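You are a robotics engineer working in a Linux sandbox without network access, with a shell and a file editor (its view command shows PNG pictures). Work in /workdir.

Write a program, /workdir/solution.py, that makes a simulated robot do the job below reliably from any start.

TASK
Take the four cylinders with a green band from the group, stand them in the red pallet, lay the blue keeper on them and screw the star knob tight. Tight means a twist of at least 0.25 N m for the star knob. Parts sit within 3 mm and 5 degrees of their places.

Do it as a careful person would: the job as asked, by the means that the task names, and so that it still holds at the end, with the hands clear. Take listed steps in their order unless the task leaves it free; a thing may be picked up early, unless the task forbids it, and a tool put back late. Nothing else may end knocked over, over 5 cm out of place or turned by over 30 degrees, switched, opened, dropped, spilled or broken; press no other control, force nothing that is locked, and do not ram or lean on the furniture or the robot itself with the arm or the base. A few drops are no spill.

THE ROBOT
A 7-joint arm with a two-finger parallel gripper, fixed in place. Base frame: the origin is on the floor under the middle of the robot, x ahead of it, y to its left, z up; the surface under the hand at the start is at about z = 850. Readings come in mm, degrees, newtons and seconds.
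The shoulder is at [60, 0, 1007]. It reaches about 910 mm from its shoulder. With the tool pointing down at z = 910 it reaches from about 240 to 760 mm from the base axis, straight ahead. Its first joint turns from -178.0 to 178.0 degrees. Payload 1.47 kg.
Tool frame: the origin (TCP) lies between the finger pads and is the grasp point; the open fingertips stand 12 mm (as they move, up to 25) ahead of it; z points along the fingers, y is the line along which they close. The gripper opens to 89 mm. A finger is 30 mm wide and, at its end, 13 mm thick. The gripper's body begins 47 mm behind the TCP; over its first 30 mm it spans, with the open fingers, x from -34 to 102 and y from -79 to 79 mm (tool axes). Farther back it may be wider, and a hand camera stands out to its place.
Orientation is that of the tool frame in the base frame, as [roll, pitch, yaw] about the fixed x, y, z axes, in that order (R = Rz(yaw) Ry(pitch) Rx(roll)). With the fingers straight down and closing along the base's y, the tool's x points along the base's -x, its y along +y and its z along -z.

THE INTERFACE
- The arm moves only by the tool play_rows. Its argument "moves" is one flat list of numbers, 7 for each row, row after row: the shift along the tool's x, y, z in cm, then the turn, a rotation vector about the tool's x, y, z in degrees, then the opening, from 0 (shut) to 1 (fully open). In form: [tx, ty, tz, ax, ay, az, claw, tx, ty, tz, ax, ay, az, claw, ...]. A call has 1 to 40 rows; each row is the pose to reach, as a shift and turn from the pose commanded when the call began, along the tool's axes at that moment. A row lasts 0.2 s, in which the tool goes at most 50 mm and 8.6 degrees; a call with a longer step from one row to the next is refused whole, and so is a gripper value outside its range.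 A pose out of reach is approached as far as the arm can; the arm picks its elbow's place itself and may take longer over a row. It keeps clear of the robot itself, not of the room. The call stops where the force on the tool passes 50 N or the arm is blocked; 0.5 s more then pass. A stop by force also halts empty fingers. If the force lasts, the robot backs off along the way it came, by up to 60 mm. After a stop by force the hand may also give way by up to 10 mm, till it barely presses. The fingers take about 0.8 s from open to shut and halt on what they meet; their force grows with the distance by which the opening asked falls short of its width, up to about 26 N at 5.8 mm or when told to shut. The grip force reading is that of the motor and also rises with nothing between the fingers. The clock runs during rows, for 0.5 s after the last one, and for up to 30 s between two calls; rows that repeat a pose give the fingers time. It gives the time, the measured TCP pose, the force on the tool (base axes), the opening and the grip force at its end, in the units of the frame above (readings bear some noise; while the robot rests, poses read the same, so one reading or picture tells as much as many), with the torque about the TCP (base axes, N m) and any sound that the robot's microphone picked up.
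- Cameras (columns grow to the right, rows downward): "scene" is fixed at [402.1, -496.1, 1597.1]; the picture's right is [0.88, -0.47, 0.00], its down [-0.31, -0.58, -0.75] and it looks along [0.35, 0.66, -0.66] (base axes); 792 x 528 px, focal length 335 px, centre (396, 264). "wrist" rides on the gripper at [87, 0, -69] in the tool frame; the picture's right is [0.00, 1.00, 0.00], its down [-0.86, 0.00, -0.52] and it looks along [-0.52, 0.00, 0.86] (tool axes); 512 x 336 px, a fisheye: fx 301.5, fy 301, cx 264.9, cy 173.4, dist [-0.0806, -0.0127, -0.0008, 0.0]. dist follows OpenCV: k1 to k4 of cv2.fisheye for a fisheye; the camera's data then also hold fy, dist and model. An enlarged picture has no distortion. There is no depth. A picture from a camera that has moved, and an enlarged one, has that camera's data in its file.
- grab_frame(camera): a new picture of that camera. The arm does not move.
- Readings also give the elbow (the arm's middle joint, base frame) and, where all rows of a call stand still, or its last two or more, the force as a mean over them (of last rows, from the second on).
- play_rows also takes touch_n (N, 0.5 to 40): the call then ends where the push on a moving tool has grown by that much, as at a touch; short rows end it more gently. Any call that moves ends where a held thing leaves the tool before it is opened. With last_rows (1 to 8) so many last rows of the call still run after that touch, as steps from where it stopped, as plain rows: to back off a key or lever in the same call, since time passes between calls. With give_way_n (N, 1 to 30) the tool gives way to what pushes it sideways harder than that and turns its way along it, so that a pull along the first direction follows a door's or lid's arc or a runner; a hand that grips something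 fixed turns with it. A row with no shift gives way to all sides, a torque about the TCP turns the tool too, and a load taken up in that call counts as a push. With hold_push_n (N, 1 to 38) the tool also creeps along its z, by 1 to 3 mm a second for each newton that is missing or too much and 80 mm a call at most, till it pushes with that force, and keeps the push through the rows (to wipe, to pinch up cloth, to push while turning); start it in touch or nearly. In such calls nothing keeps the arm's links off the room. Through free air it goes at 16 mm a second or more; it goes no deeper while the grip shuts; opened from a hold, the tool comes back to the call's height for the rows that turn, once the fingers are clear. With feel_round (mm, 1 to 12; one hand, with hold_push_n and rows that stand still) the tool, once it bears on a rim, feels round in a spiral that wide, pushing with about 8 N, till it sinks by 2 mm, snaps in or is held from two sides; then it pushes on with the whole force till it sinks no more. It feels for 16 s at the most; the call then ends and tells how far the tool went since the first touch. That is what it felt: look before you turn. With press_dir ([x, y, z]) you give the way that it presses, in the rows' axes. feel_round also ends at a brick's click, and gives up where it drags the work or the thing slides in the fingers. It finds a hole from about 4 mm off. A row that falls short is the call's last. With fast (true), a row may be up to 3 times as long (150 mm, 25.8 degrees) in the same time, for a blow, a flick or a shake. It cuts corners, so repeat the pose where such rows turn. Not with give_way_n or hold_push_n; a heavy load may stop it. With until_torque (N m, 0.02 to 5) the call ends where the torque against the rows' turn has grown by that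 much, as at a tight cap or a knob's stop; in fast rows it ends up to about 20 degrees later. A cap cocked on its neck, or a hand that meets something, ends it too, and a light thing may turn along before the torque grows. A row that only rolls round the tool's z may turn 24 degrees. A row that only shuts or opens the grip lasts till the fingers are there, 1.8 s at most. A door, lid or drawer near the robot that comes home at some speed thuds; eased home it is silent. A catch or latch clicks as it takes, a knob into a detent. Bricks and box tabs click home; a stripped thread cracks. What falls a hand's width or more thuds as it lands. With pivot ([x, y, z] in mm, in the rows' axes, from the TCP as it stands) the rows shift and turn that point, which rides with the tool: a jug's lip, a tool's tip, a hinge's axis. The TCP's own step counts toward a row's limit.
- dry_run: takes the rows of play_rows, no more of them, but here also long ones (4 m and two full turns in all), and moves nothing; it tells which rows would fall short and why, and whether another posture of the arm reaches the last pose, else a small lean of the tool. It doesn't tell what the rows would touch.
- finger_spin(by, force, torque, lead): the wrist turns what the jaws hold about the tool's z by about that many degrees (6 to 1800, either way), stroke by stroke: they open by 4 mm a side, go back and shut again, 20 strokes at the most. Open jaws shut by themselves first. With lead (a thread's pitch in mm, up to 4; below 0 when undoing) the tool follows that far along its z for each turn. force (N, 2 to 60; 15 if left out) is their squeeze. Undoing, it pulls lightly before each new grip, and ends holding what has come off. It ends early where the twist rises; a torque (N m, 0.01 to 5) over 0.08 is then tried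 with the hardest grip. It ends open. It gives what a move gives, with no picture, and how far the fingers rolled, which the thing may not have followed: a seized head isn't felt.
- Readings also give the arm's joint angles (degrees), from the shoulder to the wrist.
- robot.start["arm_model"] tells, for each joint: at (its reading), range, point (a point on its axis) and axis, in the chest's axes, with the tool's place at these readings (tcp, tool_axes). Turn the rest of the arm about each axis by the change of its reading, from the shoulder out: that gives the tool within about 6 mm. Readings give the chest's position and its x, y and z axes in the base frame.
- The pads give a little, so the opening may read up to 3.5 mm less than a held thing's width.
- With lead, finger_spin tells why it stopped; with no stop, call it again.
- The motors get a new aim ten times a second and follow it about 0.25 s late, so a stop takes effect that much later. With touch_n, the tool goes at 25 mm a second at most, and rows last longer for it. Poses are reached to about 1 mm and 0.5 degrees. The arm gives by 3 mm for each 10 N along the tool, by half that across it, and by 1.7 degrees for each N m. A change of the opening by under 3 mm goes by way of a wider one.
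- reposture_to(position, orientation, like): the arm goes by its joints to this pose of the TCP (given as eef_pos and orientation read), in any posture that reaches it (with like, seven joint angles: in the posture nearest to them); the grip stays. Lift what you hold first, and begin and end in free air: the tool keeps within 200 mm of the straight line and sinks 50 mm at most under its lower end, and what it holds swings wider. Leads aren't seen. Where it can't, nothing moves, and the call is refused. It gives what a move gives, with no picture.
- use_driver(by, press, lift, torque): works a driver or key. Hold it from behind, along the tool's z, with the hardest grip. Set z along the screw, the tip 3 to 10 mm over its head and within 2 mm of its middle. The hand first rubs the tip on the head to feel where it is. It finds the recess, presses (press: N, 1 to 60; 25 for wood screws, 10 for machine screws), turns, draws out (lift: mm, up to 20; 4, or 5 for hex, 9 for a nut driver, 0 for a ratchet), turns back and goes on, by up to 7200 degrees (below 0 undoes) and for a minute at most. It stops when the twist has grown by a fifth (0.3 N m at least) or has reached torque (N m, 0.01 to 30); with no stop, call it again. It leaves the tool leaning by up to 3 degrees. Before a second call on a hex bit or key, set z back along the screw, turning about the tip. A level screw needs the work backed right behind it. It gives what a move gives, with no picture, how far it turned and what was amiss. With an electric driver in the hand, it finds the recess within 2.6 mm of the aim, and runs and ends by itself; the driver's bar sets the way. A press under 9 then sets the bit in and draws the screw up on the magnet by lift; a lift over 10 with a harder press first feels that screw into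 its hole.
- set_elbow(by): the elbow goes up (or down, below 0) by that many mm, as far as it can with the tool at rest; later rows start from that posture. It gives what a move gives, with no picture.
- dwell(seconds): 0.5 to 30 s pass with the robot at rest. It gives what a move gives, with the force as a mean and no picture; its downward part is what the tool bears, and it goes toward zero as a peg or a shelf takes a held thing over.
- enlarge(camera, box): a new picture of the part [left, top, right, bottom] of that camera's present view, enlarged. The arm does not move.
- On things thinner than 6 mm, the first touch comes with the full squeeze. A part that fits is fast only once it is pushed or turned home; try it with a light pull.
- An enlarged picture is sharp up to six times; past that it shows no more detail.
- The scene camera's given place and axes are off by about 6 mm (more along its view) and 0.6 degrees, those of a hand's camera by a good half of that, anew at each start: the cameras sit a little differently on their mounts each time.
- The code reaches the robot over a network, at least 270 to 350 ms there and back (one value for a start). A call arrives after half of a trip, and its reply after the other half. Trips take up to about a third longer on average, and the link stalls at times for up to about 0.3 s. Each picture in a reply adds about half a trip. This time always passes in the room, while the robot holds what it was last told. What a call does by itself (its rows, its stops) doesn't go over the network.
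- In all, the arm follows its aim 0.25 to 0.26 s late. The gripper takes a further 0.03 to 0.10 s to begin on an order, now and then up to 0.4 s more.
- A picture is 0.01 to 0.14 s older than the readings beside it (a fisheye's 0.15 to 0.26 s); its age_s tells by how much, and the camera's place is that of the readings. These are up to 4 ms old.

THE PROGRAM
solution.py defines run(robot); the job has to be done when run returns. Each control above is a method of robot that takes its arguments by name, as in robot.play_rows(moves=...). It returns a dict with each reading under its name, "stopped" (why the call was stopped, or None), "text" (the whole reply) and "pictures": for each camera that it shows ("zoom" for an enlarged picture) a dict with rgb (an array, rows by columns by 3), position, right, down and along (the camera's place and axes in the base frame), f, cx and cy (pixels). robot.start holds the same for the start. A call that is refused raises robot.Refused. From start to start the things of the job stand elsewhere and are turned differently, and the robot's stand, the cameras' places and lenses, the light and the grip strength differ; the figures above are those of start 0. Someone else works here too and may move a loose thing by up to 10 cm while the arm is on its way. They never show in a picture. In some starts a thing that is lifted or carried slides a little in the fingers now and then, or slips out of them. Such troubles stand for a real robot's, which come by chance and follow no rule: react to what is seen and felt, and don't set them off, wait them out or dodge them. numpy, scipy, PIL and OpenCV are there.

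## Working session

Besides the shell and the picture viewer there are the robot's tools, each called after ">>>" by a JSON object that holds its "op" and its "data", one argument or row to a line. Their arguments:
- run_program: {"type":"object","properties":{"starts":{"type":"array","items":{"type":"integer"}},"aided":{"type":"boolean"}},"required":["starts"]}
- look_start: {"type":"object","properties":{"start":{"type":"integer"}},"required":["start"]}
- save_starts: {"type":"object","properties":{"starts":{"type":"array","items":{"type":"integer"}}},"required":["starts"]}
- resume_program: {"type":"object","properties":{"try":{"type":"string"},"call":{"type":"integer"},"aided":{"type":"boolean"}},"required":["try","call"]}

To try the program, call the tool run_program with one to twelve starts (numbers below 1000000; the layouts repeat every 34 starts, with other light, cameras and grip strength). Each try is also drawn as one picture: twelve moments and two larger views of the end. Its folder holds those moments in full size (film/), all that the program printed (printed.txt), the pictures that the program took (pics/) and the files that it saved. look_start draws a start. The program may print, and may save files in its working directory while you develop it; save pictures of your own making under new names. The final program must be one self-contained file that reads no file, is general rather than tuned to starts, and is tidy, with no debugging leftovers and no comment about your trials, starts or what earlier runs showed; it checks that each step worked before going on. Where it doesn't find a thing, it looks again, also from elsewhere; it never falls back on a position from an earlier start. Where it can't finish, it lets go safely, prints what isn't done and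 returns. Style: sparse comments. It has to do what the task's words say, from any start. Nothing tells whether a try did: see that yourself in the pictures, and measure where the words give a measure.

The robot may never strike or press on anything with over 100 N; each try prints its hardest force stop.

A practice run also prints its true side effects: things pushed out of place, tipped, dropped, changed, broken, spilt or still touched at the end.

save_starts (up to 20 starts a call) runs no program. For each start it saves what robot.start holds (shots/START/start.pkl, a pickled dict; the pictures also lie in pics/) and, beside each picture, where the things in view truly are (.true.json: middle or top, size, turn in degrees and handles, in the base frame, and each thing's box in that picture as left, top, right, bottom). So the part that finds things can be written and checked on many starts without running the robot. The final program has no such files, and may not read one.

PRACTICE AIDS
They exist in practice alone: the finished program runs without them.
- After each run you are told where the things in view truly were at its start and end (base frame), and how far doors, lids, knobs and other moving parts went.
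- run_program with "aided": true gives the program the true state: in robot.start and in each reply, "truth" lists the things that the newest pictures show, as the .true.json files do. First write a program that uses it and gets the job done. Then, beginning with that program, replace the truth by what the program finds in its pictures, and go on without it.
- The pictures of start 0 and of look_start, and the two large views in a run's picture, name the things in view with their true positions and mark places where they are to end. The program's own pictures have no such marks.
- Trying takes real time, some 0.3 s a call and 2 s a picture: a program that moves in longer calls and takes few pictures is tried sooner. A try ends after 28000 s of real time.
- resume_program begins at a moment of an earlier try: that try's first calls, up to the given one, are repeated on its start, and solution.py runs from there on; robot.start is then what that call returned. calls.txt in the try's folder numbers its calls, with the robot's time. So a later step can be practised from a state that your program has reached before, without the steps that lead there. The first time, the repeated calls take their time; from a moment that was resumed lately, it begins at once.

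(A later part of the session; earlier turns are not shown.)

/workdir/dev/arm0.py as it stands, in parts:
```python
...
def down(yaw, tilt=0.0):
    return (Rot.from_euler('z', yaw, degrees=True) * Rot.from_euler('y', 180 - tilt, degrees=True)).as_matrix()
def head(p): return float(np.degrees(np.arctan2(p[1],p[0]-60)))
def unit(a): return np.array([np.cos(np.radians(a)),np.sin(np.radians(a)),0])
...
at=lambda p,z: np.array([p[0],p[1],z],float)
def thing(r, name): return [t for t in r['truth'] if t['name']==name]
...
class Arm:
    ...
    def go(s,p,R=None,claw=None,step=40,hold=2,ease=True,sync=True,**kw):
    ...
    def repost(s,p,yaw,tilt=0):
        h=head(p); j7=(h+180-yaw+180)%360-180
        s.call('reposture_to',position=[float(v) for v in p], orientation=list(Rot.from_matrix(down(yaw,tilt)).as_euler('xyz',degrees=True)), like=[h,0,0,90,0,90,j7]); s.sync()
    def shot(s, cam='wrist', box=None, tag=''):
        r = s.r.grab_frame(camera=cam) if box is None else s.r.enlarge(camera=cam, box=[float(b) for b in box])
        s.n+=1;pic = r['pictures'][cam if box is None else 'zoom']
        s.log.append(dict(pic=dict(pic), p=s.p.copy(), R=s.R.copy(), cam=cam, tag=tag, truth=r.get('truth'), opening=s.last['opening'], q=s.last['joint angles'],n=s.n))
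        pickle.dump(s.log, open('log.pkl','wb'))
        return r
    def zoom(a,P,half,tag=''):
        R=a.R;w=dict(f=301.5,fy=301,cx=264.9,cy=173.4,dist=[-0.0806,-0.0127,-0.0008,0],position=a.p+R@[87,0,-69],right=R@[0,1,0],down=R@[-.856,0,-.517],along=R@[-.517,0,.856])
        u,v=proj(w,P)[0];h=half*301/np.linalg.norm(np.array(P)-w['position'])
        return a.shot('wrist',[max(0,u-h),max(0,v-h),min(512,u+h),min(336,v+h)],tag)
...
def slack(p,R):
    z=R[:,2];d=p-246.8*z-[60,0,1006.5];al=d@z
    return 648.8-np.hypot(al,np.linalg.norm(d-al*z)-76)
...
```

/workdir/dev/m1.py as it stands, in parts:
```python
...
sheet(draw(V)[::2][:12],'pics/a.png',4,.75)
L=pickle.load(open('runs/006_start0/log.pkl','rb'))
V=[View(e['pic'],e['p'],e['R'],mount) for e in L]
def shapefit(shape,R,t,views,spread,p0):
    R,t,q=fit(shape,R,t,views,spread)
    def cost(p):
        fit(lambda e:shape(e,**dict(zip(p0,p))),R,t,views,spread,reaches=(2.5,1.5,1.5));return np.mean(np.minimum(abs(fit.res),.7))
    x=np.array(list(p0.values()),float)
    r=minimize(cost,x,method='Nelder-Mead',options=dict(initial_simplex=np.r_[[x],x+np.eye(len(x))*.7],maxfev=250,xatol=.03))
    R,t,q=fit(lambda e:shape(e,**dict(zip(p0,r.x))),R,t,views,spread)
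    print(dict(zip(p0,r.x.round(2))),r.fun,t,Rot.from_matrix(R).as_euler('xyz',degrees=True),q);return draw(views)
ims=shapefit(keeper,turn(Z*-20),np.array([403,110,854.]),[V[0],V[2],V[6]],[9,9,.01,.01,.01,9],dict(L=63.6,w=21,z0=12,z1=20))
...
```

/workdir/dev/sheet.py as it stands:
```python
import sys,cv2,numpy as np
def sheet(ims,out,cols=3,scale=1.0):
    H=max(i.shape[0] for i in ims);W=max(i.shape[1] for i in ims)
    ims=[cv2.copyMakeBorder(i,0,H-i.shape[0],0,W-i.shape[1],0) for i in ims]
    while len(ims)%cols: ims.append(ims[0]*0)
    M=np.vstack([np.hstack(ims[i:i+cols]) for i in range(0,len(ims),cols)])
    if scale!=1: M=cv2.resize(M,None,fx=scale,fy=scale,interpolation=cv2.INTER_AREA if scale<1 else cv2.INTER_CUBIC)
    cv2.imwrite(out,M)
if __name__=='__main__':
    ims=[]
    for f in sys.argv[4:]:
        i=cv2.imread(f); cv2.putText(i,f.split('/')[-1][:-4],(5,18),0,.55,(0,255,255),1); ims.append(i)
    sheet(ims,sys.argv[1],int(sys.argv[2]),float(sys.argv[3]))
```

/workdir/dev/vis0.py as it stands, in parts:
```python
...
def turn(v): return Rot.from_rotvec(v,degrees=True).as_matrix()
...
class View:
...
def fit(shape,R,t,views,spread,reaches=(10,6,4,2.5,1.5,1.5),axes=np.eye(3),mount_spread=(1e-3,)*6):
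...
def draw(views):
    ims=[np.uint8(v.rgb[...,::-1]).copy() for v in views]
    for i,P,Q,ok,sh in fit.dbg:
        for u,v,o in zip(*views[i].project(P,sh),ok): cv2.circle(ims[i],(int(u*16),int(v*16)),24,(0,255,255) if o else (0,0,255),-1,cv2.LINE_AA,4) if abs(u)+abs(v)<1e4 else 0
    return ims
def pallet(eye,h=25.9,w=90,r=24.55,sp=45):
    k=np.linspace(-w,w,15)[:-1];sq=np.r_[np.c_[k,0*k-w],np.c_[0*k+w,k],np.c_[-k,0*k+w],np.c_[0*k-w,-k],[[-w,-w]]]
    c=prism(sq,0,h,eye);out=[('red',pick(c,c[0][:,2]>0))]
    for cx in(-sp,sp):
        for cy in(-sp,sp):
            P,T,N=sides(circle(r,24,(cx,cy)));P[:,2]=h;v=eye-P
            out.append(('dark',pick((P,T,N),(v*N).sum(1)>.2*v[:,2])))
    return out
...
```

View /workdir/pics/b.png

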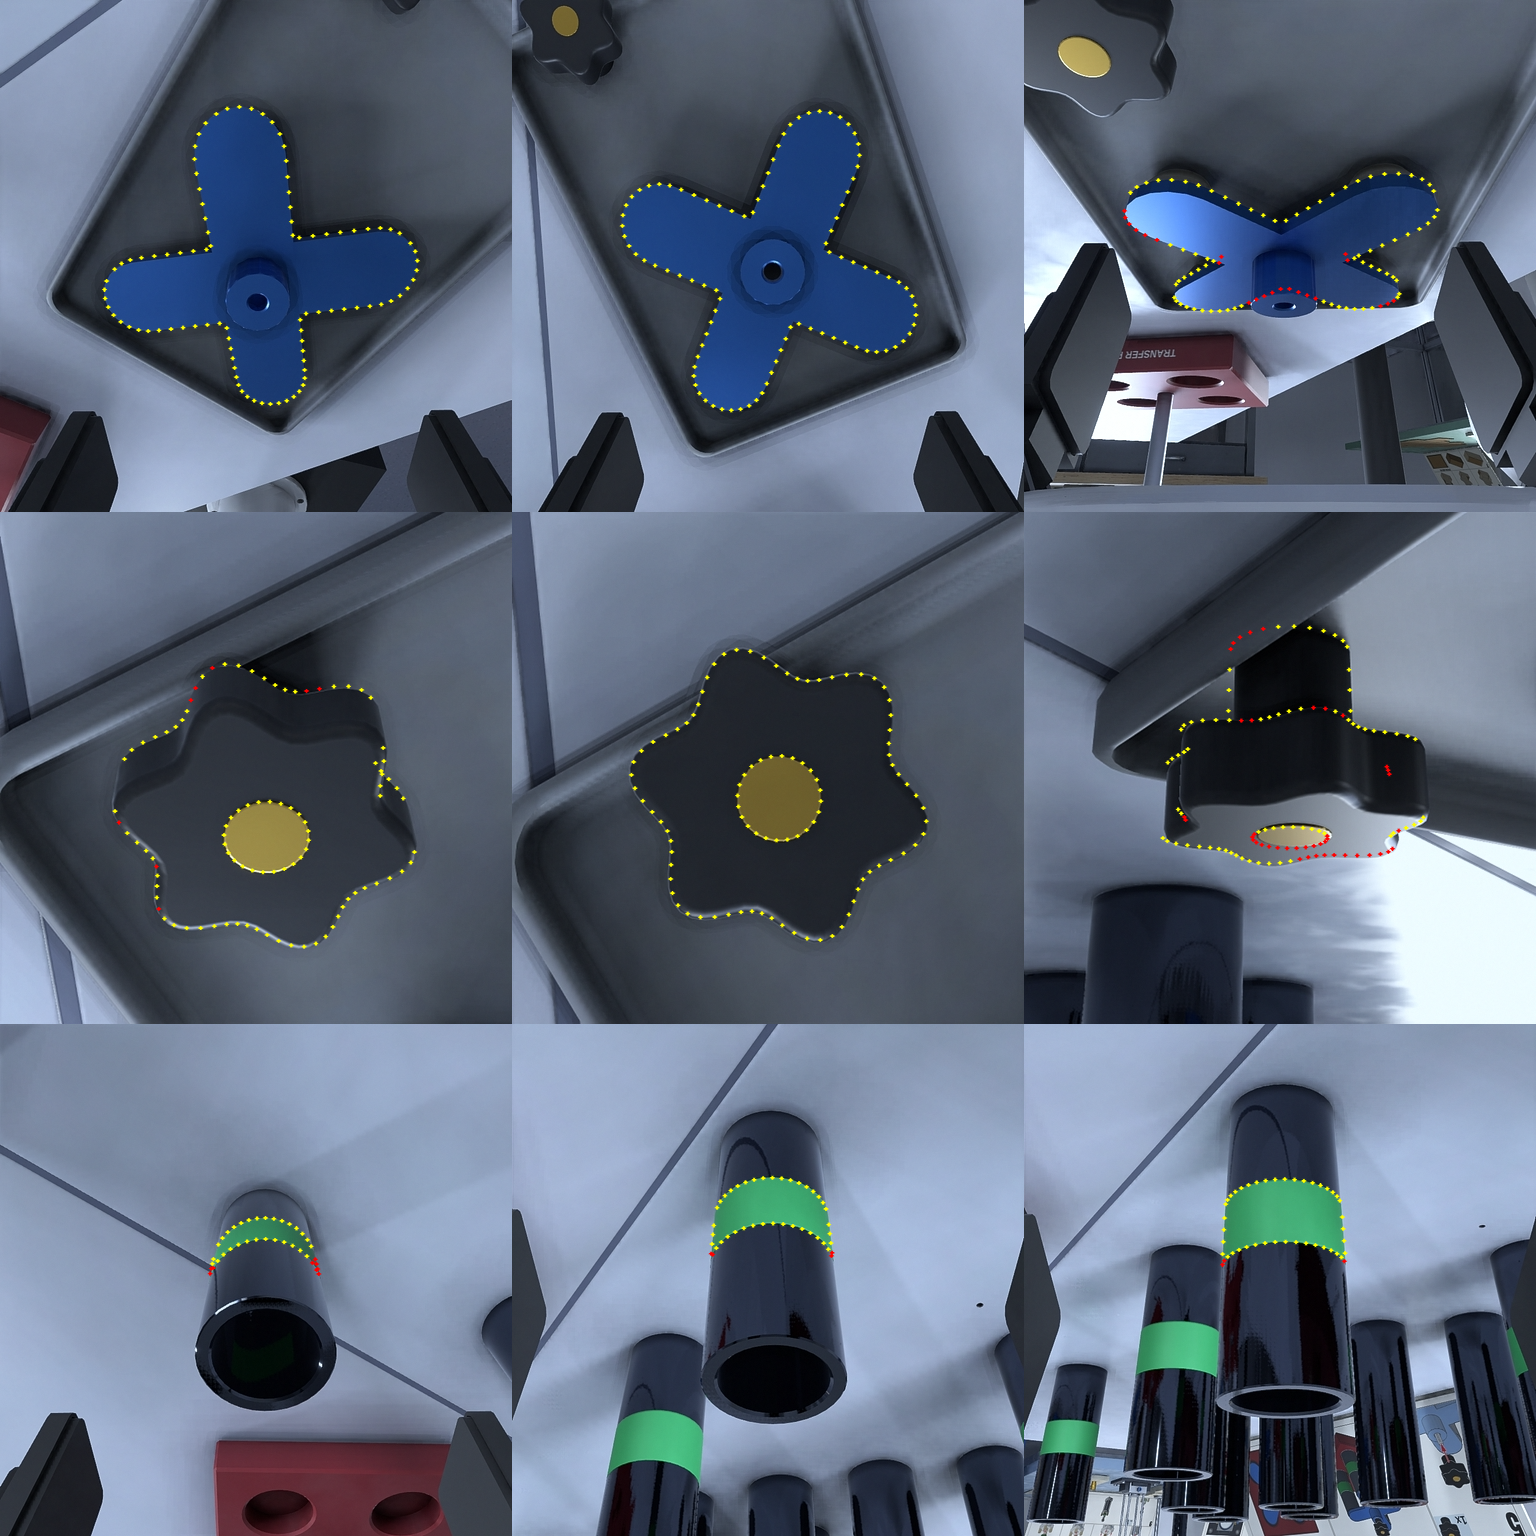

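```bash
cd /workdir && cat dev/e2.py | head -40; cat > dev/m2.py <<'EOF'
from vis0 import *
mount=np.array([87,0,-69,0,0,0.])
L=[e for e in pickle.load(open('runs/005_start0/log.pkl','rb')) if isinstance(e,dict) and e.get('cam')=='wrist']
V=[View(e['pic'],e['p'],e['R'],mount) for e in L]
R,t=turn(Z*77),np.array([186,324,850.])
for i in range(4):
    R,t,q=fit(pallet,R,t,V,[9,9,.01,.01,.01,9],mount_spread=[4,4,4,.4,.4,.4])
    print(mount,t,q,np.median(abs(fit.res)),np.sqrt(np.diag(fit.cov))[6:12],fit.x[12:].std())
for e,v,s in zip(L,V,fit.x[12:].reshape(-1,3)):
    c=e['pic'];A=np.array([c['right'],c['down'],c['along']])@e['R']
    print(e['tag'].ljust(16),c['rgb'].shape[0],s,A[2]*100,A[0]*100,e['R'].T@(c['position']-e['p']))
sheet(draw(V)[::2][:12],'pics/a.png',4,.75)
EOF
python dev/m2.py
```

```text
def run(robot):
    a = Arm(robot)
    P = np.array(thing(robot,'transfer pallet')[0]['centre']); P[2]=880
    h = np.degrees(np.arctan2(P[1],P[0]-60))
    def at(yaw, z, back=40, tilt=0):
        R = down(yaw, tilt); e=np.array([np.cos(np.radians(yaw)),np.sin(np.radians(yaw)),0])
        return np.array([P[0],P[1],z])-back*e, R
    p,R = at(h+180,1120)
    r = robot.reposture_to(position=list(p), orientation=list(Rot.from_matrix(R).as_euler('xyz',degrees=True)), like=[h,-10,0,95,0,95,0])
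    a.take(r); print(r['text'])
    for k in range(3):
        zoom(a,P,135,'still')
        a.take(robot.play_rows(moves=[0,0,0,0,0,0,1]*2)); print(a.p)
    for d in ([.1,0,0],[.1,0,0],[-.1,0,0],[-.1,0,0],[0,.1,0],[0,.1,0],[0,-.2,0],[0,0,.1],[0,0,-.1],[2,0,0],[-2,0,0],[0,2,0],[0,-2,0]):
        a.take(robot.play_rows(moves=[*d,0,0,0,1]*3)); print(d,a.p)
        zoom(a,P,135,f'step {d}')
    for dy,z,back,tilt in ((0,1080,40,0),(50,1080,40,0),(100,1100,40,0),(145,1080,40,0),(70,1200,90,0),(0,1100,-60,-25),(-50,1080,40,0),(-100,1100,40,0),(-145,1080,40,0),(-70,1070,150,20)):
        p,R = at(h+180+dy,z,back,tilt)
        a.go(p,R,hold=3)
        zoom(a,P+[0,0,10],135,'ring'); a.shot()
    a.save()
[ 91.07   0.53 -72.56   0.18   0.47   0.59] [186.12 324.51 850.  ] 0.8450168918918919 0.19978616344376027 [0.24 0.56 0.17 0.05 0.04 0.2 ] 0.4174434764011593
[ 91.02   1.14 -72.61   0.17   0.48   0.86] [186.12 324.5  850.  ] 0.847972972972973 0.20391165315530674 [0.24 0.56 0.17 0.05 0.04 0.21] 0.4144280795851882
[ 91.01   1.41 -72.6    0.17   0.48   0.99] [186.12 324.49 850.  ] 0.8509290540540541 0.2050994309189914 [0.24 0.57 0.17 0.05 0.04 0.21] 0.4132380522787939
[ 91.01   1.55 -72.59   0.16   0.48   1.06] [186.12 324.49 850.  ] 0.8521959459459459 0.205744094309161 [0.24 0.57 0.17 0.05 0.04 0.21] 0.4131014935239323
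still            512 [ 0.04  0.5  -0.23] [-51.87   0.17  85.5 ] [  0.3  100.    -0.01] [ 86.49  -0.64 -68.9 ]
still            512 [ 0.43  0.46 -0.16] [-51.89   0.02  85.49] [  0.01 100.    -0.01] [ 86.4   -0.31 -68.8 ]
still            512 [ 0.4   0.46 -0.16] [-51.89   0.02  85.49] [  0.01 100.    -0.02] [ 86.4   -0.31 -68.8 ]
step [0.1, 0, 0] 512 [-0.32  0.35 -0.25] [-51.8    0.14  85.53] [  0.02 100.    -0.15] [ 86.63  -0.83 -70.9 ]
step [0.1, 0, 0] 512 [-0.02  0.38 -0.19] [-51.81   0.12  85.53] [  0.2  100.    -0.02] [ 85.51  -0.55 -70.5 ]
step [-0.1, 0, 0] 512 [-0.56  0.36 -0.2 ] [-51.83   0.09  85.51] [ -0.08 100.    -0.15] [ 85.7   -1.01 -69.3 ]
step [-0.1, 0, 0] 512 [ 0.19  1.   -0.49] [-51.85   0.06  85.51] [  0.02 100.    -0.04] [ 86.13  -1.28 -68.6 ]
step [0, 0.1, 0] 512 [-0.66  0.16 -0.11] [-51.76   0.15  85.57] [  0.07 100.    -0.13] [ 86.64  -1.52 -70.1 ]
step [0, 0.1, 0] 512 [ 0.33 -0.24  0.37] [-51.77   0.    85.55] [  0.02 100.     0.02] [ 84.51  -0.37 -71.  ]
step [0, -0.2, 0] 512 [-0.54  0.24 -0.15] [-51.71   0.18  85.59] [  0.03 100.    -0.19] [ 86.35   0.67 -69.7 ]
step [0, 0, 0.1] 512 [ 0.07 -0.4   0.39] [-51.65  -0.04  85.63] [ -0.16 100.    -0.06] [ 84.6  -0.8 -68.8]
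step [0, 0, -0.1] 512 [ 0.6  -0.26  0.22] [-51.67   0.    85.61] [  0.05 100.     0.04] [ 85.68   0.61 -69.3 ]
step [2, 0, 0]   512 [ 0.74 -0.18  0.13] [-51.67   0.06  85.62] [ -0.13 100.    -0.13] [ 84.42  -0.13 -71.05]
step [-2, 0, 0]  512 [ 0.03 -0.36  0.42] [-51.85   0.08  85.51] [ 0.08 99.99 -0.05] [ 84.09   0.22 -69.41]
step [0, 2, 0]   512 [ 0.34  0.25 -0.02] [-51.75  -0.18  85.57] [ -0.1  100.     0.16] [ 87.48  -0.98 -68.99]
step [0, -2, 0]  512 [ 0.37  0.49 -0.16] [-51.86  -0.22  85.51] [ 0.02 99.99  0.27] [ 85.59  -0.63 -68.9 ]
ring             512 [-0.2  -0.03  0.09] [-51.72   0.09  85.58] [ -0.12 100.    -0.18] [ 85.56   0.03 -69.45]
                 336 [-0.12 -0.33  0.23] [-51.72   0.09  85.58] [ -0.12 100.    -0.18] [ 85.65  -0.01 -69.45]
ring             512 [-0.74 -0.92  0.35] [-51.67   0.08  85.62] [  0.23 100.     0.03] [ 86.34  -2.25 -69.41]
                 336 [-0.29 -0.92  0.49] [-51.67   0.08  85.62] [  0.23 100.     0.04] [ 86.34  -2.25 -69.41]
ring             512 [-0.27  0.45 -0.67] [-51.83  -0.07  85.52] [  0.06 100.     0.13] [ 87.25   0.21 -70.35]
                 336 [-0.06  0.69 -0.34] [-51.83  -0.07  85.52] [  0.05 100.     0.12] [ 87.23   0.11 -70.35]
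ring             512 [-0.09 -0.09 -0.01] [-51.77  -0.1   85.56] [ -0.17 100.     0.01] [ 87.53   0.92 -69.19]
                 336 [0.02 0.28 0.05] [-51.77  -0.1   85.56] [ -0.18 100.     0.  ] [ 87.53   0.92 -69.19]
ring             512 [ 0.63 -0.62  0.33] [-51.67   0.12  85.61] [  0.15 100.    -0.06] [ 85.52  -1.44 -69.1 ]
                 336 [ 1.   -0.49  0.52] [-51.67   0.13  85.61] [  0.15 100.01  -0.06] [ 85.6   -1.51 -69.1 ]
ring             512 [-0.27 -0.79  0.13] [-51.69  -0.13  85.61] [ -0.04 100.     0.13] [ 84.96  -0.9  -69.51]
                 336 [-0.28 -0.91  0.08] [-51.7   -0.13  85.6 ] [ -0.02 100.     0.14] [ 84.96  -0.9  -69.51]
ring             512 [ 0.07 -0.   -0.13] [-51.79   0.    85.54] [ 0.14 99.99  0.08] [ 85.98   1.33 -69.5 ]
                 336 [ 0.02 -0.31  0.15] [-51.79   0.    85.55] [  0.15 100.     0.08] [ 85.98   1.33 -69.5 ]
ring             512 [-0.18  0.25 -0.17] [-51.72  -0.04  85.58] [ -0.05 100.     0.02] [ 85.58   1.12 -69.  ]
                 336 [-0.2   0.15 -0.02] [-51.72  -0.04  85.58] [ -0.05 100.     0.02] [ 85.58   1.12 -69.  ]
ring             512 [-0.37 -0.59 -0.25] [-51.7  -0.2  85.6] [ -0.23 100.     0.1 ] [ 88.9    2.41 -69.54]
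                 336 [-0.74 -0.32 -0.07] [-51.69  -0.2   85.6 ] [ -0.23 100.     0.09] [ 88.9    2.41 -69.54]
ring             512 [ 0.37  0.79 -0.73] [-51.76   0.11  85.57] [  0.05 100.    -0.09] [ 84.62  -0.21 -67.79]
                 336 [ 0.28  0.49 -0.43] [-51.76   0.11  85.57] [  0.04 100.    -0.09] [ 84.59  -0.21 -67.88]
```

View /workdir/pics/a.png

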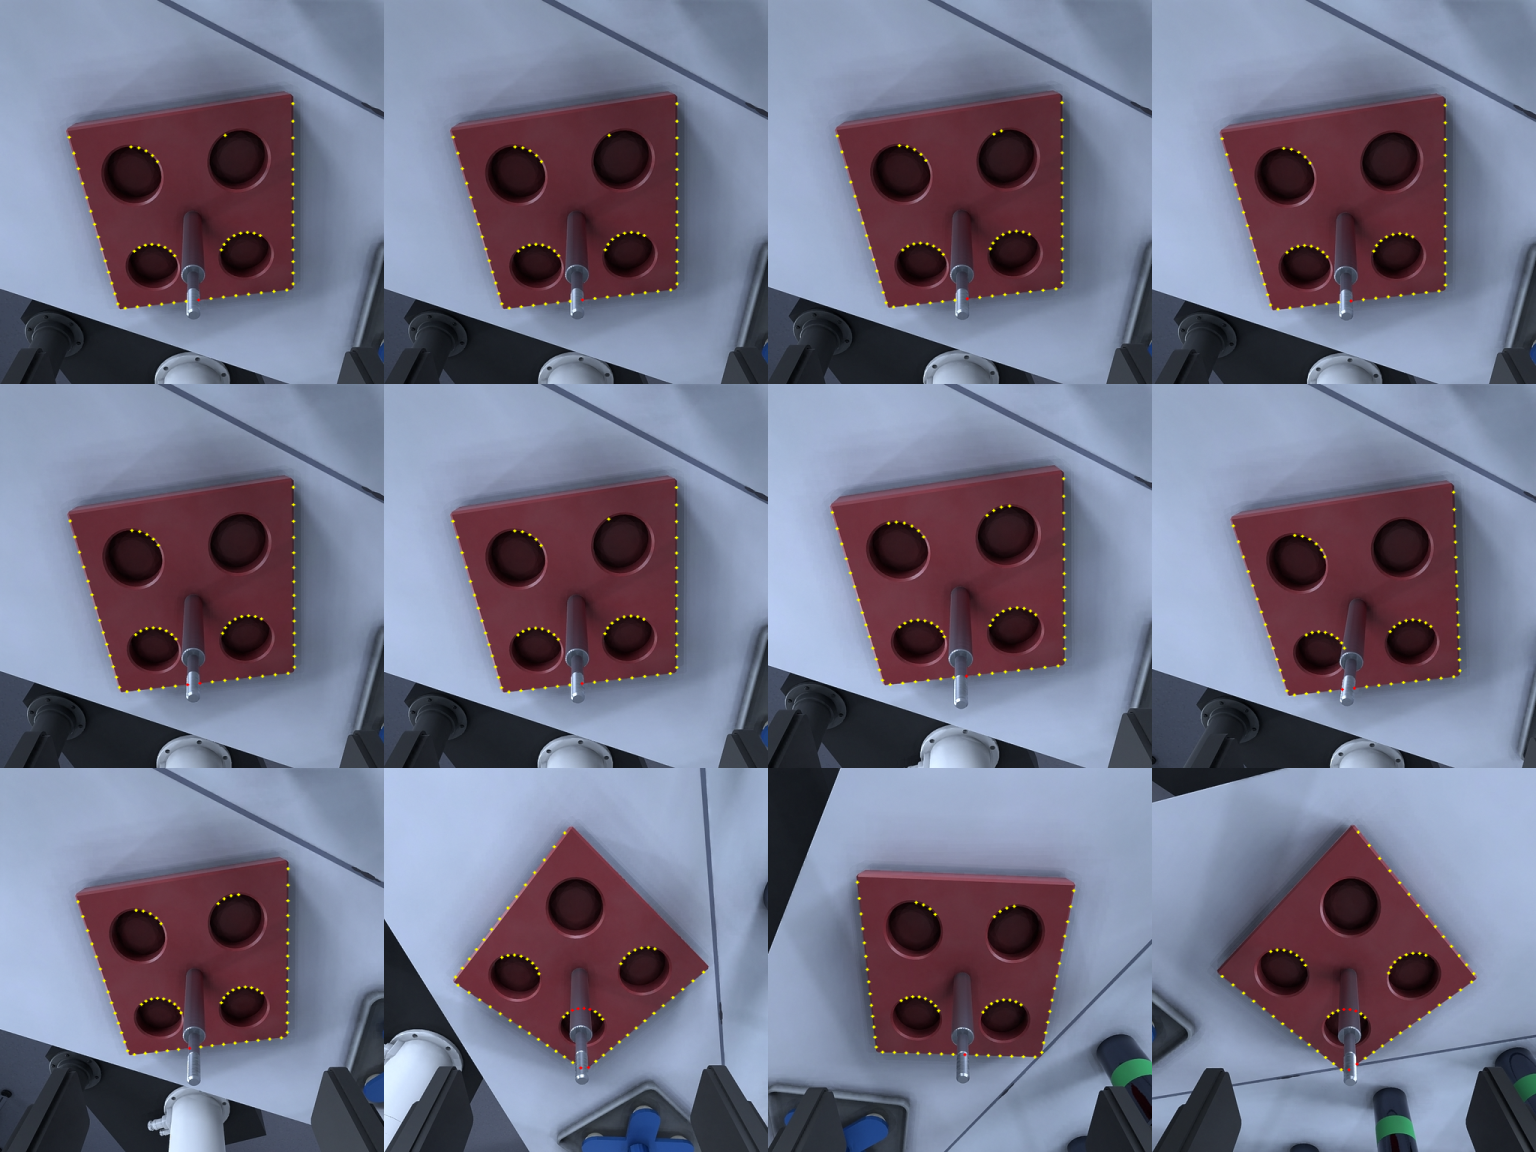

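```bash
cd /workdir && cat > dev/e9.py <<'EOF'
def run(robot):
    a=Arm(robot);P=at(thing(robot.start,'transfer pallet')[0]['centre'],876);h=head(P)
    first=True
    for tw in (0,70,140,-70,-140):
        for tilt,fx,sy,z in ((0,0,0,1090),(-15,0,110,1090),(-15,0,-110,1090),(-35,40,0,1070),(0,-100,0,1060),(-15,0,0,1220)):
            yaw=h+180+tw;R=down(yaw,tilt)
            eye=at(P,z+70)+unit(yaw)*(fx-(z+70-876)*np.tan(np.radians(max(tilt,-20)+20)))+unit(yaw+90)*sy
            p=eye-R@[87,0,-69]
            if slack(p,R)<10 or np.hypot(p[0],p[1])<230 or p[2]<1050: print('skip',tw,tilt,fx,sy,z,p);continue
            if first or tilt==0 and fx==0: a.repost(p,yaw,tilt);first=False
            a.go(p,R,hold=3)
            a.zoom(P,135,str((tw,tilt,fx,sy,z)));a.log[-1].update(f=a.f,eef=a.eef)
    a.shot()
EOF
cat dev/arm0.py dev/e9.py > solution.py
```

```text
(no output)
```

>>> {"op": "run_program", "data": {
  "starts": [0,3,9],
  "aided": true
}}

```text
start 0: the program ran to its end; ended at 103 s after 56 calls; force stops 0; side effects: none; picture: runs/017_start0/film.png
truly, at the start (base frame, mm): transfer pallet middle [186.0, 324.0, 936.0], turned 77.0 degrees; banded cylinder middle [324.0, 483.0, 909.0], turned 151.0 degrees; banded cylinder middle [544.0, 306.0, 909.0], turned 142.0 degrees; banded cylinder middle [363.0, 696.0, 909.0], turned 90.0 degrees; banded cylinder middle [184.0, 575.0, 909.0], turned -93.0 degrees; keeper cross middle [403.0, 110.0, 874.0], turned -20.0 degrees; star knob middle [549.0, 103.0, 869.0], turned -30.0 degrees
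truly, at the end (base frame, mm): transfer pallet middle [186.0, 324.0, 936.0], turned 77.0 degrees; banded cylinder middle [324.0, 483.0, 909.0], turned 151.0 degrees; banded cylinder middle [544.0, 306.0, 909.0], turned 142.0 degrees; banded cylinder middle [363.0, 696.0, 909.0], turned 90.0 degrees; banded cylinder middle [184.0, 575.0, 909.0], turned -93.0 degrees; keeper cross middle [403.0, 110.0, 874.0], turned -20.0 degrees; star knob middle [549.0, 103.0, 869.0], turned -30.0 degrees; black cylinder middle [490.0, 443.0, 909.0], turned 66.0 degrees
en=88.8 g=0
#13 play t=24 p=[ 173.83  335.32 1091.8 ] F=[-0.11, -0.05, -0.12] T=[0.02, -0.01, -0.02] open=88.8 g=0
#15 play t=27 p=[ 289.6   377.52 1072.29] F=[-0.14, -0.03, 0.1] T=[0.0, 0.02, -0.03] open=88.8 g=0
#17 play t=31 p=[ 144.68  213.97 1071.72] F=[0.04, -0.01, -0.09] T=[-0.01, 0.0, 0.0] open=88.8 g=0
skip 70 -35 40 0 1070 [ 239.9   276.73 1033.58]
#19 play t=35 p=[ 107.5   392.32 1060.18] F=[0.11, -0.02, 0.13] T=[-0.02, -0.02, -0.01] open=88.8 g=0
#21 play t=39 p=[ 207.41  304.19 1200.57] F=[-0.1, 0.12, 0.02] T=[-0.03, -0.03, 0.03] open=88.8 g=0
#23 repo t=42 p=[ 171.95  316.79 1089.97] F=[-0.8, -0.5, 0.2] T=[0.01, -0.01, 0.01] open=88.8 g=0
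#24 play t=43 p=[ 171.05  315.2  1091.53] F=[0.03, 0.1, -0.09] T=[0.0, 0.01, 0.01] open=88.8 g=0
#26 play t=47 p=[ 169.53  440.69 1072.01] F=[0.03, 0.06, 0.26] T=[0.0, 0.01, 0.01] open=88.8 g=0
#28 play t=51 p=[ 275.66  247.   1071.01] F=[-0.04, -0.19, -0.18] T=[-0.01, 0.02, 0.02] open=88.8 g=0
skip 140 -35 40 0 1070 [ 248.85  358.48 1033.58]
#30 play t=55 p=[  93.02  271.49 1061.21] F=[-0.19, -0.15, 0.01] T=[0.0, 0.0, -0.02] open=88.8 g=0
#32 play t=59 p=[ 212.79  338.27 1199.91] F=[-0.31, 0.06, 0.32] T=[0.03, -0.01, 0.01] open=88.8 g=0
#34 repo t=64 p=[ 202.41  324.23 1091.19] F=[-0.7, -0.7, -0.5] T=[0.05, -0.05, -0.03] open=88.8 g=0
#35 play t=66 p=[ 202.39  323.23 1091.02] F=[0.24, 0.04, 0.16] T=[0.0, -0.01, -0.01] open=88.8 g=0
#37 play t=69 p=[ 143.3   214.03 1070.91] F=[0.12, 0.01, -0.04] T=[0.02, -0.01, 0.03] open=88.8 g=0
#39 play t=74 p=[ 147.97  433.47 1070.94] F=[0.13, -0.01, -0.06] T=[-0.01, 0.0, -0.03] open=88.8 g=0
skip -70 -35 40 0 1070 [ 114.33  325.56 1033.58]
#41 play t=77 p=[ 291.57  321.89 1061.08] F=[0.05, 0.0, -0.16] T=[0.03, 0.0, -0.03] open=88.8 g=0
#43 play t=81 p=[ 156.26  326.18 1201.5 ] F=[0.28, 0.09, 0.15] T=[-0.03, 0.03, -0.02] open=88.8 g=0
#45 repo t=84 p=[ 190.91  307.85 1090.99] F=[-0.6, -1.1, 0.8] T=[-0.02, 0.01, -0.01] open=88.8 g=0
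#46 play t=86 p=[ 190.7   309.03 1091.22] F=[0.07, -0.01, -0.09] T=[0.02, -0.02, -0.01] open=88.8 g=0
#48 play t=89 p=[  69.41  329.04 1071.83] F=[0.01, -0.31, -0.17] T=[-0.03, 0.02, 0.01] open=88.8 g=0
#50 play t=93 p=[ 276.64  397.86 1070.46] F=[0.19, -0.13, 0.03] T=[0.01, -0.01, 0.01] open=88.8 g=0
skip -140 -35 40 0 1070 [ 162.96  391.89 1033.58]
#52 play t=98 p=[ 219.62  224.7  1062.04] F=[0.1, 0.05, 0.42] T=[0.02, 0.01, 0.02] open=88.8 g=0
#54 play t=101 p=[ 177.04  351.54 1200.9 ] F=[0.02, 0.01, -0.03] T=[0.01, 0.02, 0.0] open=88.8 g=0

start 3: the program ran to its end; ended at 43 s after 22 calls; force stops 0; side effects: none; picture: runs/017_start3/film.png
truly, at the start (base frame, mm): transfer pallet middle [150.0, 611.0, 936.0], turned -114.0 degrees; banded cylinder middle [342.0, 392.0, 909.0], turned -100.0 degrees; banded cylinder middle [283.0, 714.0, 909.0], turned 158.0 degrees; banded cylinder middle [260.0, 471.0, 909.0], turned 52.0 degrees; banded cylinder middle [572.0, 367.0, 909.0], turned 156.0 degrees; keeper cross middle [332.0, 228.0, 872.0], turned 45.0 degrees; star knob middle [618.0, 167.0, 865.0], turned 111.0 degrees; keeper tray middle [472.0, 222.0, 857.0], turned -47.0 degrees
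truly, at the end (base frame, mm): transfer pallet middle [150.0, 611.0, 936.0], turned -114.0 degrees; banded cylinder middle [342.0, 392.0, 909.0], turned -100.0 degrees; banded cylinder middle [283.0, 714.0, 909.0], turned 158.0 degrees; banded cylinder middle [260.0, 471.0, 909.0], turned 52.0 degrees; banded cylinder middle [572.0, 367.0, 909.0], turned 156.0 degrees; keeper cross middle [332.0, 228.0, 872.0], turned 45.0 degrees; star knob middle [618.0, 167.0, 865.0], turned 111.0 degrees; black cylinder middle [490.0, 514.0, 909.0], turned 66.0 degrees; black cylinder middle [488.0, 587.0, 909.0], turned 29.0 degrees; black cylinder middle [484.0, 660.0, 909.0], turned -8.0 degrees; black cylinder middle [484.0, 736.0, 909.0], turned -45.0 degrees; black cylinder middle [563.0, 513.0, 909.0], turned 103.0 degrees; black cylinder middle [560.0, 588.0, 909.0], turned 140.0 degrees
skip 0 0 0 0 1090 [ 152.39  627.19 1091.  ]
#1 repo t=3 p=[ 251.95  554.86 1070.75] F=[1.3, -0.6, 1.0] T=[-0.03, 0.03, -0.01] open=88.8 g=0
#2 play t=5 p=[ 253.44  553.75 1071.46] F=[0.08, 0.06, 0.01] T=[-0.01, 0.0, -0.02] open=88.8 g=0
#4 play t=9 p=[  35.77  586.5  1070.62] F=[-0.19, 0.28, 0.29] T=[-0.03, 0.0, 0.01] open=88.8 g=0
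skip 0 -35 40 0 1070 [ 139.55  540.08 1033.58]
skip 0 0 -100 0 1060 [ 165.37  715.32 1061.  ]
#6 play t=13 p=[ 146.27  580.45 1200.3 ] F=[0.01, -0.06, -0.06] T=[-0.01, -0.01, 0.0] open=88.8 g=0
skip 70 0 0 0 1090 [ 135.6   618.78 1091.  ]
skip 70 -15 0 110 1090 [ 238.65  688.14 1070.83]
#8 play t=18 p=[ 133.86  494.73 1071.07] F=[-0.05, 0.11, -0.26] T=[-0.03, 0.0, 0.0] open=88.8 g=0
skip 70 -35 40 0 1070 [ 213.07  576.93 1033.58]
skip 70 0 -100 0 1060 [  57.22  661.12 1061.  ]
skip 70 -15 0 0 1220 [ 176.36  596.76 1200.83]
#10 repo t=20 p=[ 137.43  601.57 1090.82] F=[-0.6, -0.4, 0.1] T=[0.02, -0.06, -0.03] open=88.8 g=0
#11 play t=22 p=[ 138.62  599.56 1091.05] F=[0.0, -0.02, -0.04] T=[-0.03, 0.0, 0.0] open=88.8 g=0
skip 140 -15 0 110 1090 [ 107.84  720.68 1070.83]
skip 140 -15 0 -110 1090 [ 253.96  556.22 1070.83]
skip 140 -35 40 0 1070 [ 203.59  658.62 1033.58]
#13 play t=25 p=[  70.68  539.7  1061.76] F=[0.1, -0.15, 0.32] T=[-0.01, 0.01, 0.05] open=88.8 g=0
skip 140 -15 0 0 1220 [ 172.39  630.9  1200.83]
skip -70 0 0 0 1090 [ 166.03  614.3  1091.  ]
#15 play t=29 p=[ 105.29  515.25 1066.76] F=[0.6, 0.0, -0.1] T=[0.02, 0.0, 0.0] open=88.8 g=0 out of reach, approached as far as the arm can: row 11 (row 11: joint 7 at its end (1 is at the shoulder); short by 2.0 mm and 4.0 degrees)
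skip -70 -15 0 -110 1090 [  87.36  710.42 1070.83]
skip -70 -35 40 0 1070 [  79.78  596.56 1033.58]
skip -70 0 -100 0 1060 [ 253.29  632.24 1061.  ]
skip -70 -15 0 0 1220 [ 120.66  604.97 1200.83]
#17 repo t=37 p=[ 158.23  596.73 1090.4 ] F=[-0.3, -0.9, -0.1] T=[0.0, -0.01, 0.0] open=88.8 g=0
#18 play t=38 p=[ 158.43  596.88 1090.13] F=[-0.28, 0.1, 0.1] T=[0.01, 0.0, -0.01] open=88.8 g=0
skip -140 -15 0 110 1090 [  34.66  588.52 1070.83]
skip -140 -15 0 -110 1090 [ 222.    703.87 1070.83]
skip -140 -35 40 0 1070 [ 112.41  672.05 1033.58]
#20 play t=42 p=[ 205.56  521.28 1061.07] F=[0.05, -0.1, 0.15] T=[0.04, 0.01, 0.01] open=88.8 g=0
skip -140 -15 0 0 1220 [ 134.29  636.51 1200.83]

start 9: the program ran to its end; ended at 104 s after 56 calls; force stops 0; side effects: none; picture: runs/017_start9/film.png
truly, at the start (base frame, mm): transfer pallet middle [271.0, 243.0, 936.0], turned -45.0 degrees; banded cylinder middle [236.0, 599.0, 909.0], turned -110.0 degrees; banded cylinder middle [282.0, 443.0, 909.0], turned -104.0 degrees; banded cylinder middle [613.0, 256.0, 909.0], turned 147.0 degrees; banded cylinder middle [332.0, 533.0, 909.0], turned -128.0 degrees; keeper cross middle [499.0, 79.0, 874.0], turned -57.0 degrees; star knob middle [392.0, 405.0, 865.0], turned -130.0 degrees; black cylinder middle [525.0, 407.0, 909.0], turned 66.0 degrees; black cylinder middle [523.0, 481.0, 909.0], turned 29.0 degrees; black cylinder middle [520.0, 554.0, 909.0], turned -8.0 degrees; black cylinder middle [599.0, 407.0, 909.0], turned 103.0 degrees; black cylinder middle [596.0, 482.0, 909.0], turned 140.0 degrees; black cylinder middle [519.0, 630.0, 909.0], turned -45.0 degrees
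truly, at the end (base frame, mm): transfer pallet middle [271.0, 243.0, 936.0], turned -45.0 degrees; banded cylinder middle [236.0, 599.0, 909.0], turned -110.0 degrees; banded cylinder middle [282.0, 443.0, 909.0], turned -104.0 degrees; banded cylinder middle [613.0, 256.0, 909.0], turned 147.0 degrees; banded cylinder middle [332.0, 533.0, 909.0], turned -128.0 degrees; keeper cross middle [499.0, 79.0, 874.0], turned -57.0 degrees; star knob middle [392.0, 405.0, 865.0], turned -130.0 degrees; black cylinder middle [525.0, 407.0, 909.0], turned 66.0 degrees; black cylinder middle [523.0, 481.0, 909.0], turned 29.0 degrees
=88.5 g=0
#13 play t=25 p=[ 263.12  257.76 1091.95] F=[0.13, 0.38, -0.17] T=[-0.01, -0.02, 0.02] open=88.5 g=0
#15 play t=29 p=[ 387.94  259.65 1071.1 ] F=[0.26, -0.15, -0.21] T=[0.01, -0.01, -0.02] open=88.5 g=0
#17 play t=33 p=[ 194.46  154.05 1070.77] F=[-0.31, -0.18, -0.41] T=[0.02, 0.01, 0.02] open=88.5 g=0
skip 70 -35 40 0 1070 [ 305.79  180.32 1033.58]
#19 play t=37 p=[ 220.48  336.11 1061.9 ] F=[0.01, 0.08, 0.07] T=[0.0, -0.01, -0.01] open=88.5 g=0
#21 play t=40 p=[ 285.58  216.62 1201.04] F=[0.25, 0.14, -0.11] T=[-0.03, 0.02, -0.04] open=88.5 g=0
#23 repo t=43 p=[ 254.54  240.17 1090.61] F=[-0.2, 0.6, 0.3] T=[0.0, -0.03, -0.03] open=88.5 g=0
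#24 play t=45 p=[ 255.34  241.69 1091.97] F=[0.07, 0.05, -0.17] T=[0.01, 0.01, 0.02] open=88.5 g=0
#26 play t=48 p=[ 294.4   357.95 1071.17] F=[0.07, 0.17, -0.29] T=[-0.04, -0.01, -0.01] open=88.5 g=0
#28 play t=52 p=[ 328.66  141.05 1071.49] F=[-0.34, -0.2, 0.28] T=[-0.01, -0.04, -0.01] open=88.5 g=0
skip 140 -35 40 0 1070 [ 341.8   254.25 1033.58]
#30 play t=56 p=[ 167.27  226.13 1060.92] F=[-0.05, -0.04, -0.05] T=[0.04, -0.01, 0.03] open=88.5 g=0
#32 play t=60 p=[ 300.2   248.43 1200.53] F=[-0.03, 0.32, -0.1] T=[0.0, -0.02, 0.0] open=88.5 g=0
#34 repo t=66 p=[ 286.09  235.8  1089.92] F=[-0.1, -0.2, -0.4] T=[0.02, 0.01, -0.05] open=88.5 g=0
#35 play t=67 p=[ 286.6   237.77 1092.18] F=[0.18, 0.12, -0.01] T=[0.01, 0.01, 0.01] open=88.5 g=0
#37 play t=71 p=[ 193.66  155.73 1070.93] F=[-0.08, -0.23, 0.22] T=[-0.01, 0.01, 0.0] open=88.5 g=0
#39 play t=75 p=[ 272.17  361.42 1071.31] F=[0.23, -0.27, -0.09] T=[0.01, -0.04, -0.01] open=88.5 g=0
skip -70 -35 40 0 1070 [ 204.06  268.65 1033.58]
#41 play t=79 p=[ 368.32  205.7  1061.78] F=[-0.13, -0.07, 0.1] T=[0.03, 0.03, 0.01] open=88.5 g=0
#43 play t=83 p=[ 242.55  254.54 1201.18] F=[0.26, -0.12, 0.19] T=[-0.02, 0.02, 0.03] open=88.5 g=0
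#45 repo t=86 p=[ 270.75  226.79 1090.48] F=[0.1, 0.7, 0.5] T=[0.02, 0.02, 0.0] open=88.5 g=0
#46 play t=88 p=[ 270.54  226.79 1090.94] F=[-0.02, -0.39, -0.27] T=[0.01, 0.03, 0.01] open=88.5 g=0
#48 play t=91 p=[ 161.91  285.21 1071.05] F=[-0.49, 0.01, 0.02] T=[0.0, 0.02, 0.01] open=88.5 g=0
#50 play t=95 p=[ 381.47  282.4  1070.62] F=[0.24, 0.31, 0.05] T=[-0.01, 0.03, -0.02] open=88.5 g=0
skip -140 -35 40 0 1070 [ 272.21  314.68 1033.58]
#52 play t=99 p=[ 268.72  137.49 1060.76] F=[0.0, 0.13, -0.09] T=[0.0, -0.04, -0.03] open=88.5 g=0
#54 play t=103 p=[ 271.11  273.16 1200.78] F=[0.35, -0.3, -0.02] T=[0.01, 0.0, 0.01] open=88.5 g=0
```

```bash
cd /workdir && cat > dev/m3.py <<'EOF'
from vis0 import *
for run,t0,y0 in (('017_start0',[186,324,850.],77),('017_start9',[271,243,850.],-45),('017_start3',[150,611,850.],-114)):
    L=pickle.load(open(f'runs/{run}/log.pkl','rb'))[:-1]
    D=np.array([e['eef']-e['f'] for e in L]);print(run,'eef-fk',D.mean(0),D.std(0))
    def cal(idx,shape=pallet,zs=.01,n=2):
        mount=np.array([87,0,-69,0,0,0.]);V=[View(L[i]['pic'],L[i]['f']+D.mean(0),L[i]['R'],mount) for i in idx]
        R,t,q=fit(shape,turn(Z*y0),np.array(t0),V,[9,9,zs,.01,.01,9],mount_spread=[4,4,4,.4,.4,.4],reaches=(10,6,4,2.5,1.5,1.5,1.5))
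        print(len(idx),mount,t,round(Rot.from_matrix(R).as_rotvec(degrees=True)[2],2),round(q,2),round(np.median(abs(fit.res)),3),np.sqrt(np.diag(fit.cov))[6:12],fit.x[12:].std().round(2))
        return V
    V=cal(range(len(L)))
    cal(range(len(L)),zs=5)
    for h in (24.5,27):
        cal(range(len(L)),shape=lambda e:pallet(e,h=h),zs=.01)
    for w in (89,89.5,90.5):
        cal(range(len(L)),shape=lambda e:pallet(e,w=w),zs=5)
    if len(L)>20:
        for idx in ((0,1,2,11,23),(1,2,4,10,20),(0,6,12,16,22),(1,2,13,23,4)): cal(idx)
EOF
python dev/m3.py
```

```text
017_start0 eef-fk [  -0.06    0.01 1007.14] [0.72 0.58 0.66]
25 [ 90.85  -1.71 -71.23  -0.     0.34   0.27] [185.84 324.47 850.  ] 76.64 0.86 0.165 [0.23 0.28 0.16 0.04 0.04 0.06] 0.33
25 [ 91.03  -1.74 -72.96  -0.01   0.36   0.27] [185.87 324.46 851.66] 76.64 0.86 0.167 [0.25 0.28 0.72 0.04 0.04 0.06] 0.31
25 [ 90.72  -1.68 -69.78   0.     0.32   0.27] [185.83 324.47 850.  ] 76.64 0.86 0.168 [0.23 0.28 0.16 0.04 0.04 0.06] 0.36
25 [ 90.97  -1.74 -72.39  -0.01   0.35   0.27] [185.86 324.46 850.  ] 76.64 0.87 0.166 [0.24 0.28 0.16 0.04 0.04 0.06] 0.31
25 [ 89.66  -1.84 -69.09  -0.03   0.38   0.3 ] [185.9  324.46 850.09] 76.62 0.86 0.193 [0.25 0.29 0.73 0.04 0.04 0.06] 0.34
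25 [ 90.44  -1.72 -70.87  -0.02   0.35   0.29] [185.88 324.48 850.79] 76.62 0.89 0.173 [0.24 0.28 0.72 0.04 0.04 0.06] 0.31
25 [ 91.67  -1.7  -75.12  -0.01   0.36   0.28] [185.89 324.42 852.48] 76.63 0.84 0.203 [0.27 0.29 0.72 0.04 0.04 0.06] 0.35
5 [ 90.96  -1.34 -70.79   0.1    0.29   0.26] [185.37 324.7  850.  ] 76.66 0.86 0.125 [0.5  0.53 0.36 0.08 0.09 0.12] 0.18
5 [ 90.3   -0.55 -71.88   0.15   0.46   0.39] [185.52 324.74 850.  ] 76.58 0.86 0.184 [0.67 0.64 0.38 0.1  0.12 0.14] 0.25
5 [ 91.21  -1.9  -71.07  -0.05   0.28   0.38] [185.92 324.51 850.  ] 76.54 0.88 0.184 [0.63 0.53 0.34 0.08 0.11 0.12] 0.23
5 [ 90.84  -1.06 -71.01   0.05   0.35   0.38] [185.67 324.61 850.  ] 76.55 0.86 0.123 [0.46 0.63 0.39 0.09 0.09 0.14] 0.16
017_start9 eef-fk [   0.13    0.09 1006.9 ] [0.58 0.58 0.58]
25 [ 84.23  -1.   -69.72  -0.13   0.31   0.41] [270.89 243.38 850.  ] -45.37 0.86 0.149 [0.23 0.28 0.15 0.04 0.04 0.06] 0.25
25 [ 84.35  -0.96 -71.1   -0.13   0.33   0.41] [270.9  243.36 851.32] -45.38 0.86 0.152 [0.24 0.28 0.72 0.04 0.04 0.06] 0.23
25 [ 84.11  -1.01 -68.26  -0.13   0.29   0.41] [270.88 243.39 850.  ] -45.37 0.86 0.15 [0.23 0.27 0.15 0.04 0.04 0.06] 0.28
25 [ 84.33  -0.95 -70.87  -0.13   0.32   0.41] [270.9  243.37 850.  ] -45.37 0.86 0.151 [0.23 0.28 0.15 0.04 0.04 0.06] 0.23
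25 [ 83.22  -0.81 -67.66  -0.11   0.33   0.41] [270.99 243.33 850.19] -45.39 0.86 0.211 [0.25 0.29 0.73 0.04 0.04 0.06] 0.29
25 [ 83.79  -0.93 -69.3   -0.12   0.32   0.41] [270.92 243.35 850.75] -45.38 0.87 0.163 [0.24 0.27 0.72 0.04 0.04 0.06] 0.24
25 [ 84.92  -1.13 -73.12  -0.15   0.34   0.4 ] [270.91 243.33 851.99] -45.37 0.84 0.176 [0.25 0.29 0.73 0.04 0.04 0.06] 0.31
5 [ 84.95  -0.7  -69.24  -0.06   0.12   0.41] [270.74 243.36 850.  ] -45.39 0.93 0.137 [0.5  0.53 0.35 0.08 0.09 0.12] 0.16
5 [ 84.43  -0.8  -69.59  -0.1    0.3    0.39] [270.88 243.72 850.  ] -45.33 0.86 0.13 [0.6  0.61 0.36 0.1  0.11 0.14] 0.17
5 [ 84.93  -0.86 -69.63  -0.13   0.17   0.41] [270.95 243.07 850.  ] -45.42 0.88 0.17 [0.57 0.48 0.3  0.08 0.1  0.12] 0.25
5 [ 84.64  -0.62 -69.39  -0.07   0.22   0.41] [270.66 243.58 850.  ] -45.35 0.91 0.122 [0.45 0.59 0.37 0.08 0.08 0.14] 0.2
017_start3 eef-fk [  -0.28    0.11 1006.81] [0.7  0.44 0.52]
9 [ 90.77   2.51 -68.42  -0.03  -0.24   0.4 ] [150.01 611.18 850.  ] -113.78 0.88 0.154 [0.37 0.46 0.28 0.07 0.07 0.11] 0.28
9 [ 90.79   2.48 -68.69  -0.04  -0.24   0.39] [150.01 611.16 850.26] -113.78 0.88 0.157 [0.42 0.46 1.57 0.07 0.07 0.11] 0.28
9 [ 90.57   2.47 -67.04  -0.04  -0.24   0.4 ] [150.02 611.32 850.  ] -113.79 0.89 0.155 [0.37 0.45 0.28 0.07 0.07 0.11] 0.29
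9 [ 90.92   2.49 -69.53  -0.03  -0.24   0.4 ] [150.   611.07 850.  ] -113.78 0.88 0.158 [0.37 0.46 0.28 0.07 0.07 0.11] 0.29
9 [ 90.     2.75 -67.07  -0.02  -0.27   0.45] [150.   610.72 851.1 ] -113.82 0.84 0.199 [0.46 0.51 1.59 0.08 0.07 0.11] 0.28
9 [ 90.47   2.78 -67.94  -0.    -0.26   0.42] [150.   610.97 850.71] -113.78 0.87 0.168 [0.43 0.48 1.58 0.07 0.07 0.11] 0.26
9 [ 91.25   2.15 -69.36  -0.07  -0.24   0.35] [150.03 611.32 849.75] -113.76 0.88 0.193 [0.44 0.46 1.59 0.07 0.07 0.11] 0.35
```

```bash
cd /workdir && python - <<'EOF'
s=open('dev/m1.py').read()
i=s.index("mount=np");j=s.index("L=pickle.load(open('runs/006")
s=s[:i]+"mount=np.array([90.8,-1.7,-72.1,0,.35,.27])\n"+s[j:]
s=s.replace("V=[View(e['pic'],e['p'],e['R'],mount) for e in L]","V=[View(e['pic'],(e['p']+e['pic']['position']-e['R']@[86,0,-69.4])/2,e['R'],mount) for e in L]")
s=s.replace("dict(zip(p0,r.x.round(2)))","dict(zip(p0,r.x.round(2).tolist()))")
s+="""
L=pickle.load(open('runs/016_start1/log.pkl','rb'))[-3:]
V=[View(e['pic'],e['p'],e['R'],np.array([87,0,-69,0,0,0.])) for e in L]
print([ (e['p'],e['R'][:,0]) for e in L])
"""
open('dev/m1.py','w').write(s)
EOF
python dev/m1.py
```

```text
{'L': 63.06, 'w': 20.85, 'z0': 13.07, 'z1': 19.23} 0.13074066577450358 [403.39 109.56 854.  ] [ -0.    -0.   -19.84] 0.8645833333333334
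{'r0': 18.9, 'a': 2.43, 'b': 0.06, 'z0': 17.61, 'z1': 29.09, 'rb': 9.91, 'rd': 5.92, 'zd': 30.57} 0.21692874854578506 [549.46 101.5  854.  ] [ -0.    -0.   -30.03] 0.7647058823529411
{'r': 23.42, 'h': 12.55} 0.08281787933363137 [184.05 574.04 907.7 ] [ 0. -0. -0.] 0.8650793650793651
[(array([ 575.23,  303.86, 1040.94]), array([ 0.86,  0.51, -0.  ])), (array([ 574.68,  304.51, 1039.86]), array([-0.51,  0.86,  0.  ])), (array([ 574.82,  304.1 , 1039.88]), array([ 0.51, -0.86, -0.  ]))]
```

```bash
cd /workdir && cat > dev/e10.py <<'EOF'
def run(robot):
    a = Arm(robot);P=np.array([193.,303,1000]);C=np.array([419.,575,873])
    a.go(a.cp,claw=.65,hold=3); a.go(at(P,1100),claw=1)
    a.repost(np.array([380,520,1100.]),head(C)+180,-20);r=a.zoom(C,120);print([t for t in r['truth'] if t['centre'][2]<880 and 'cyl' in t['name']])
    for p,y,t in (([300,440,1050],50,10),([480,420,1050],110,10),([230,600,1050],0,10),([400,660,1050],235,-25)):
        try: a.repost(np.array(p,float),y,t);a.zoom(C,90)
        except robot.Refused as e: print(e)
EOF
cat dev/arm0.py dev/e10.py > solution.py
```

```text
(no output)
```

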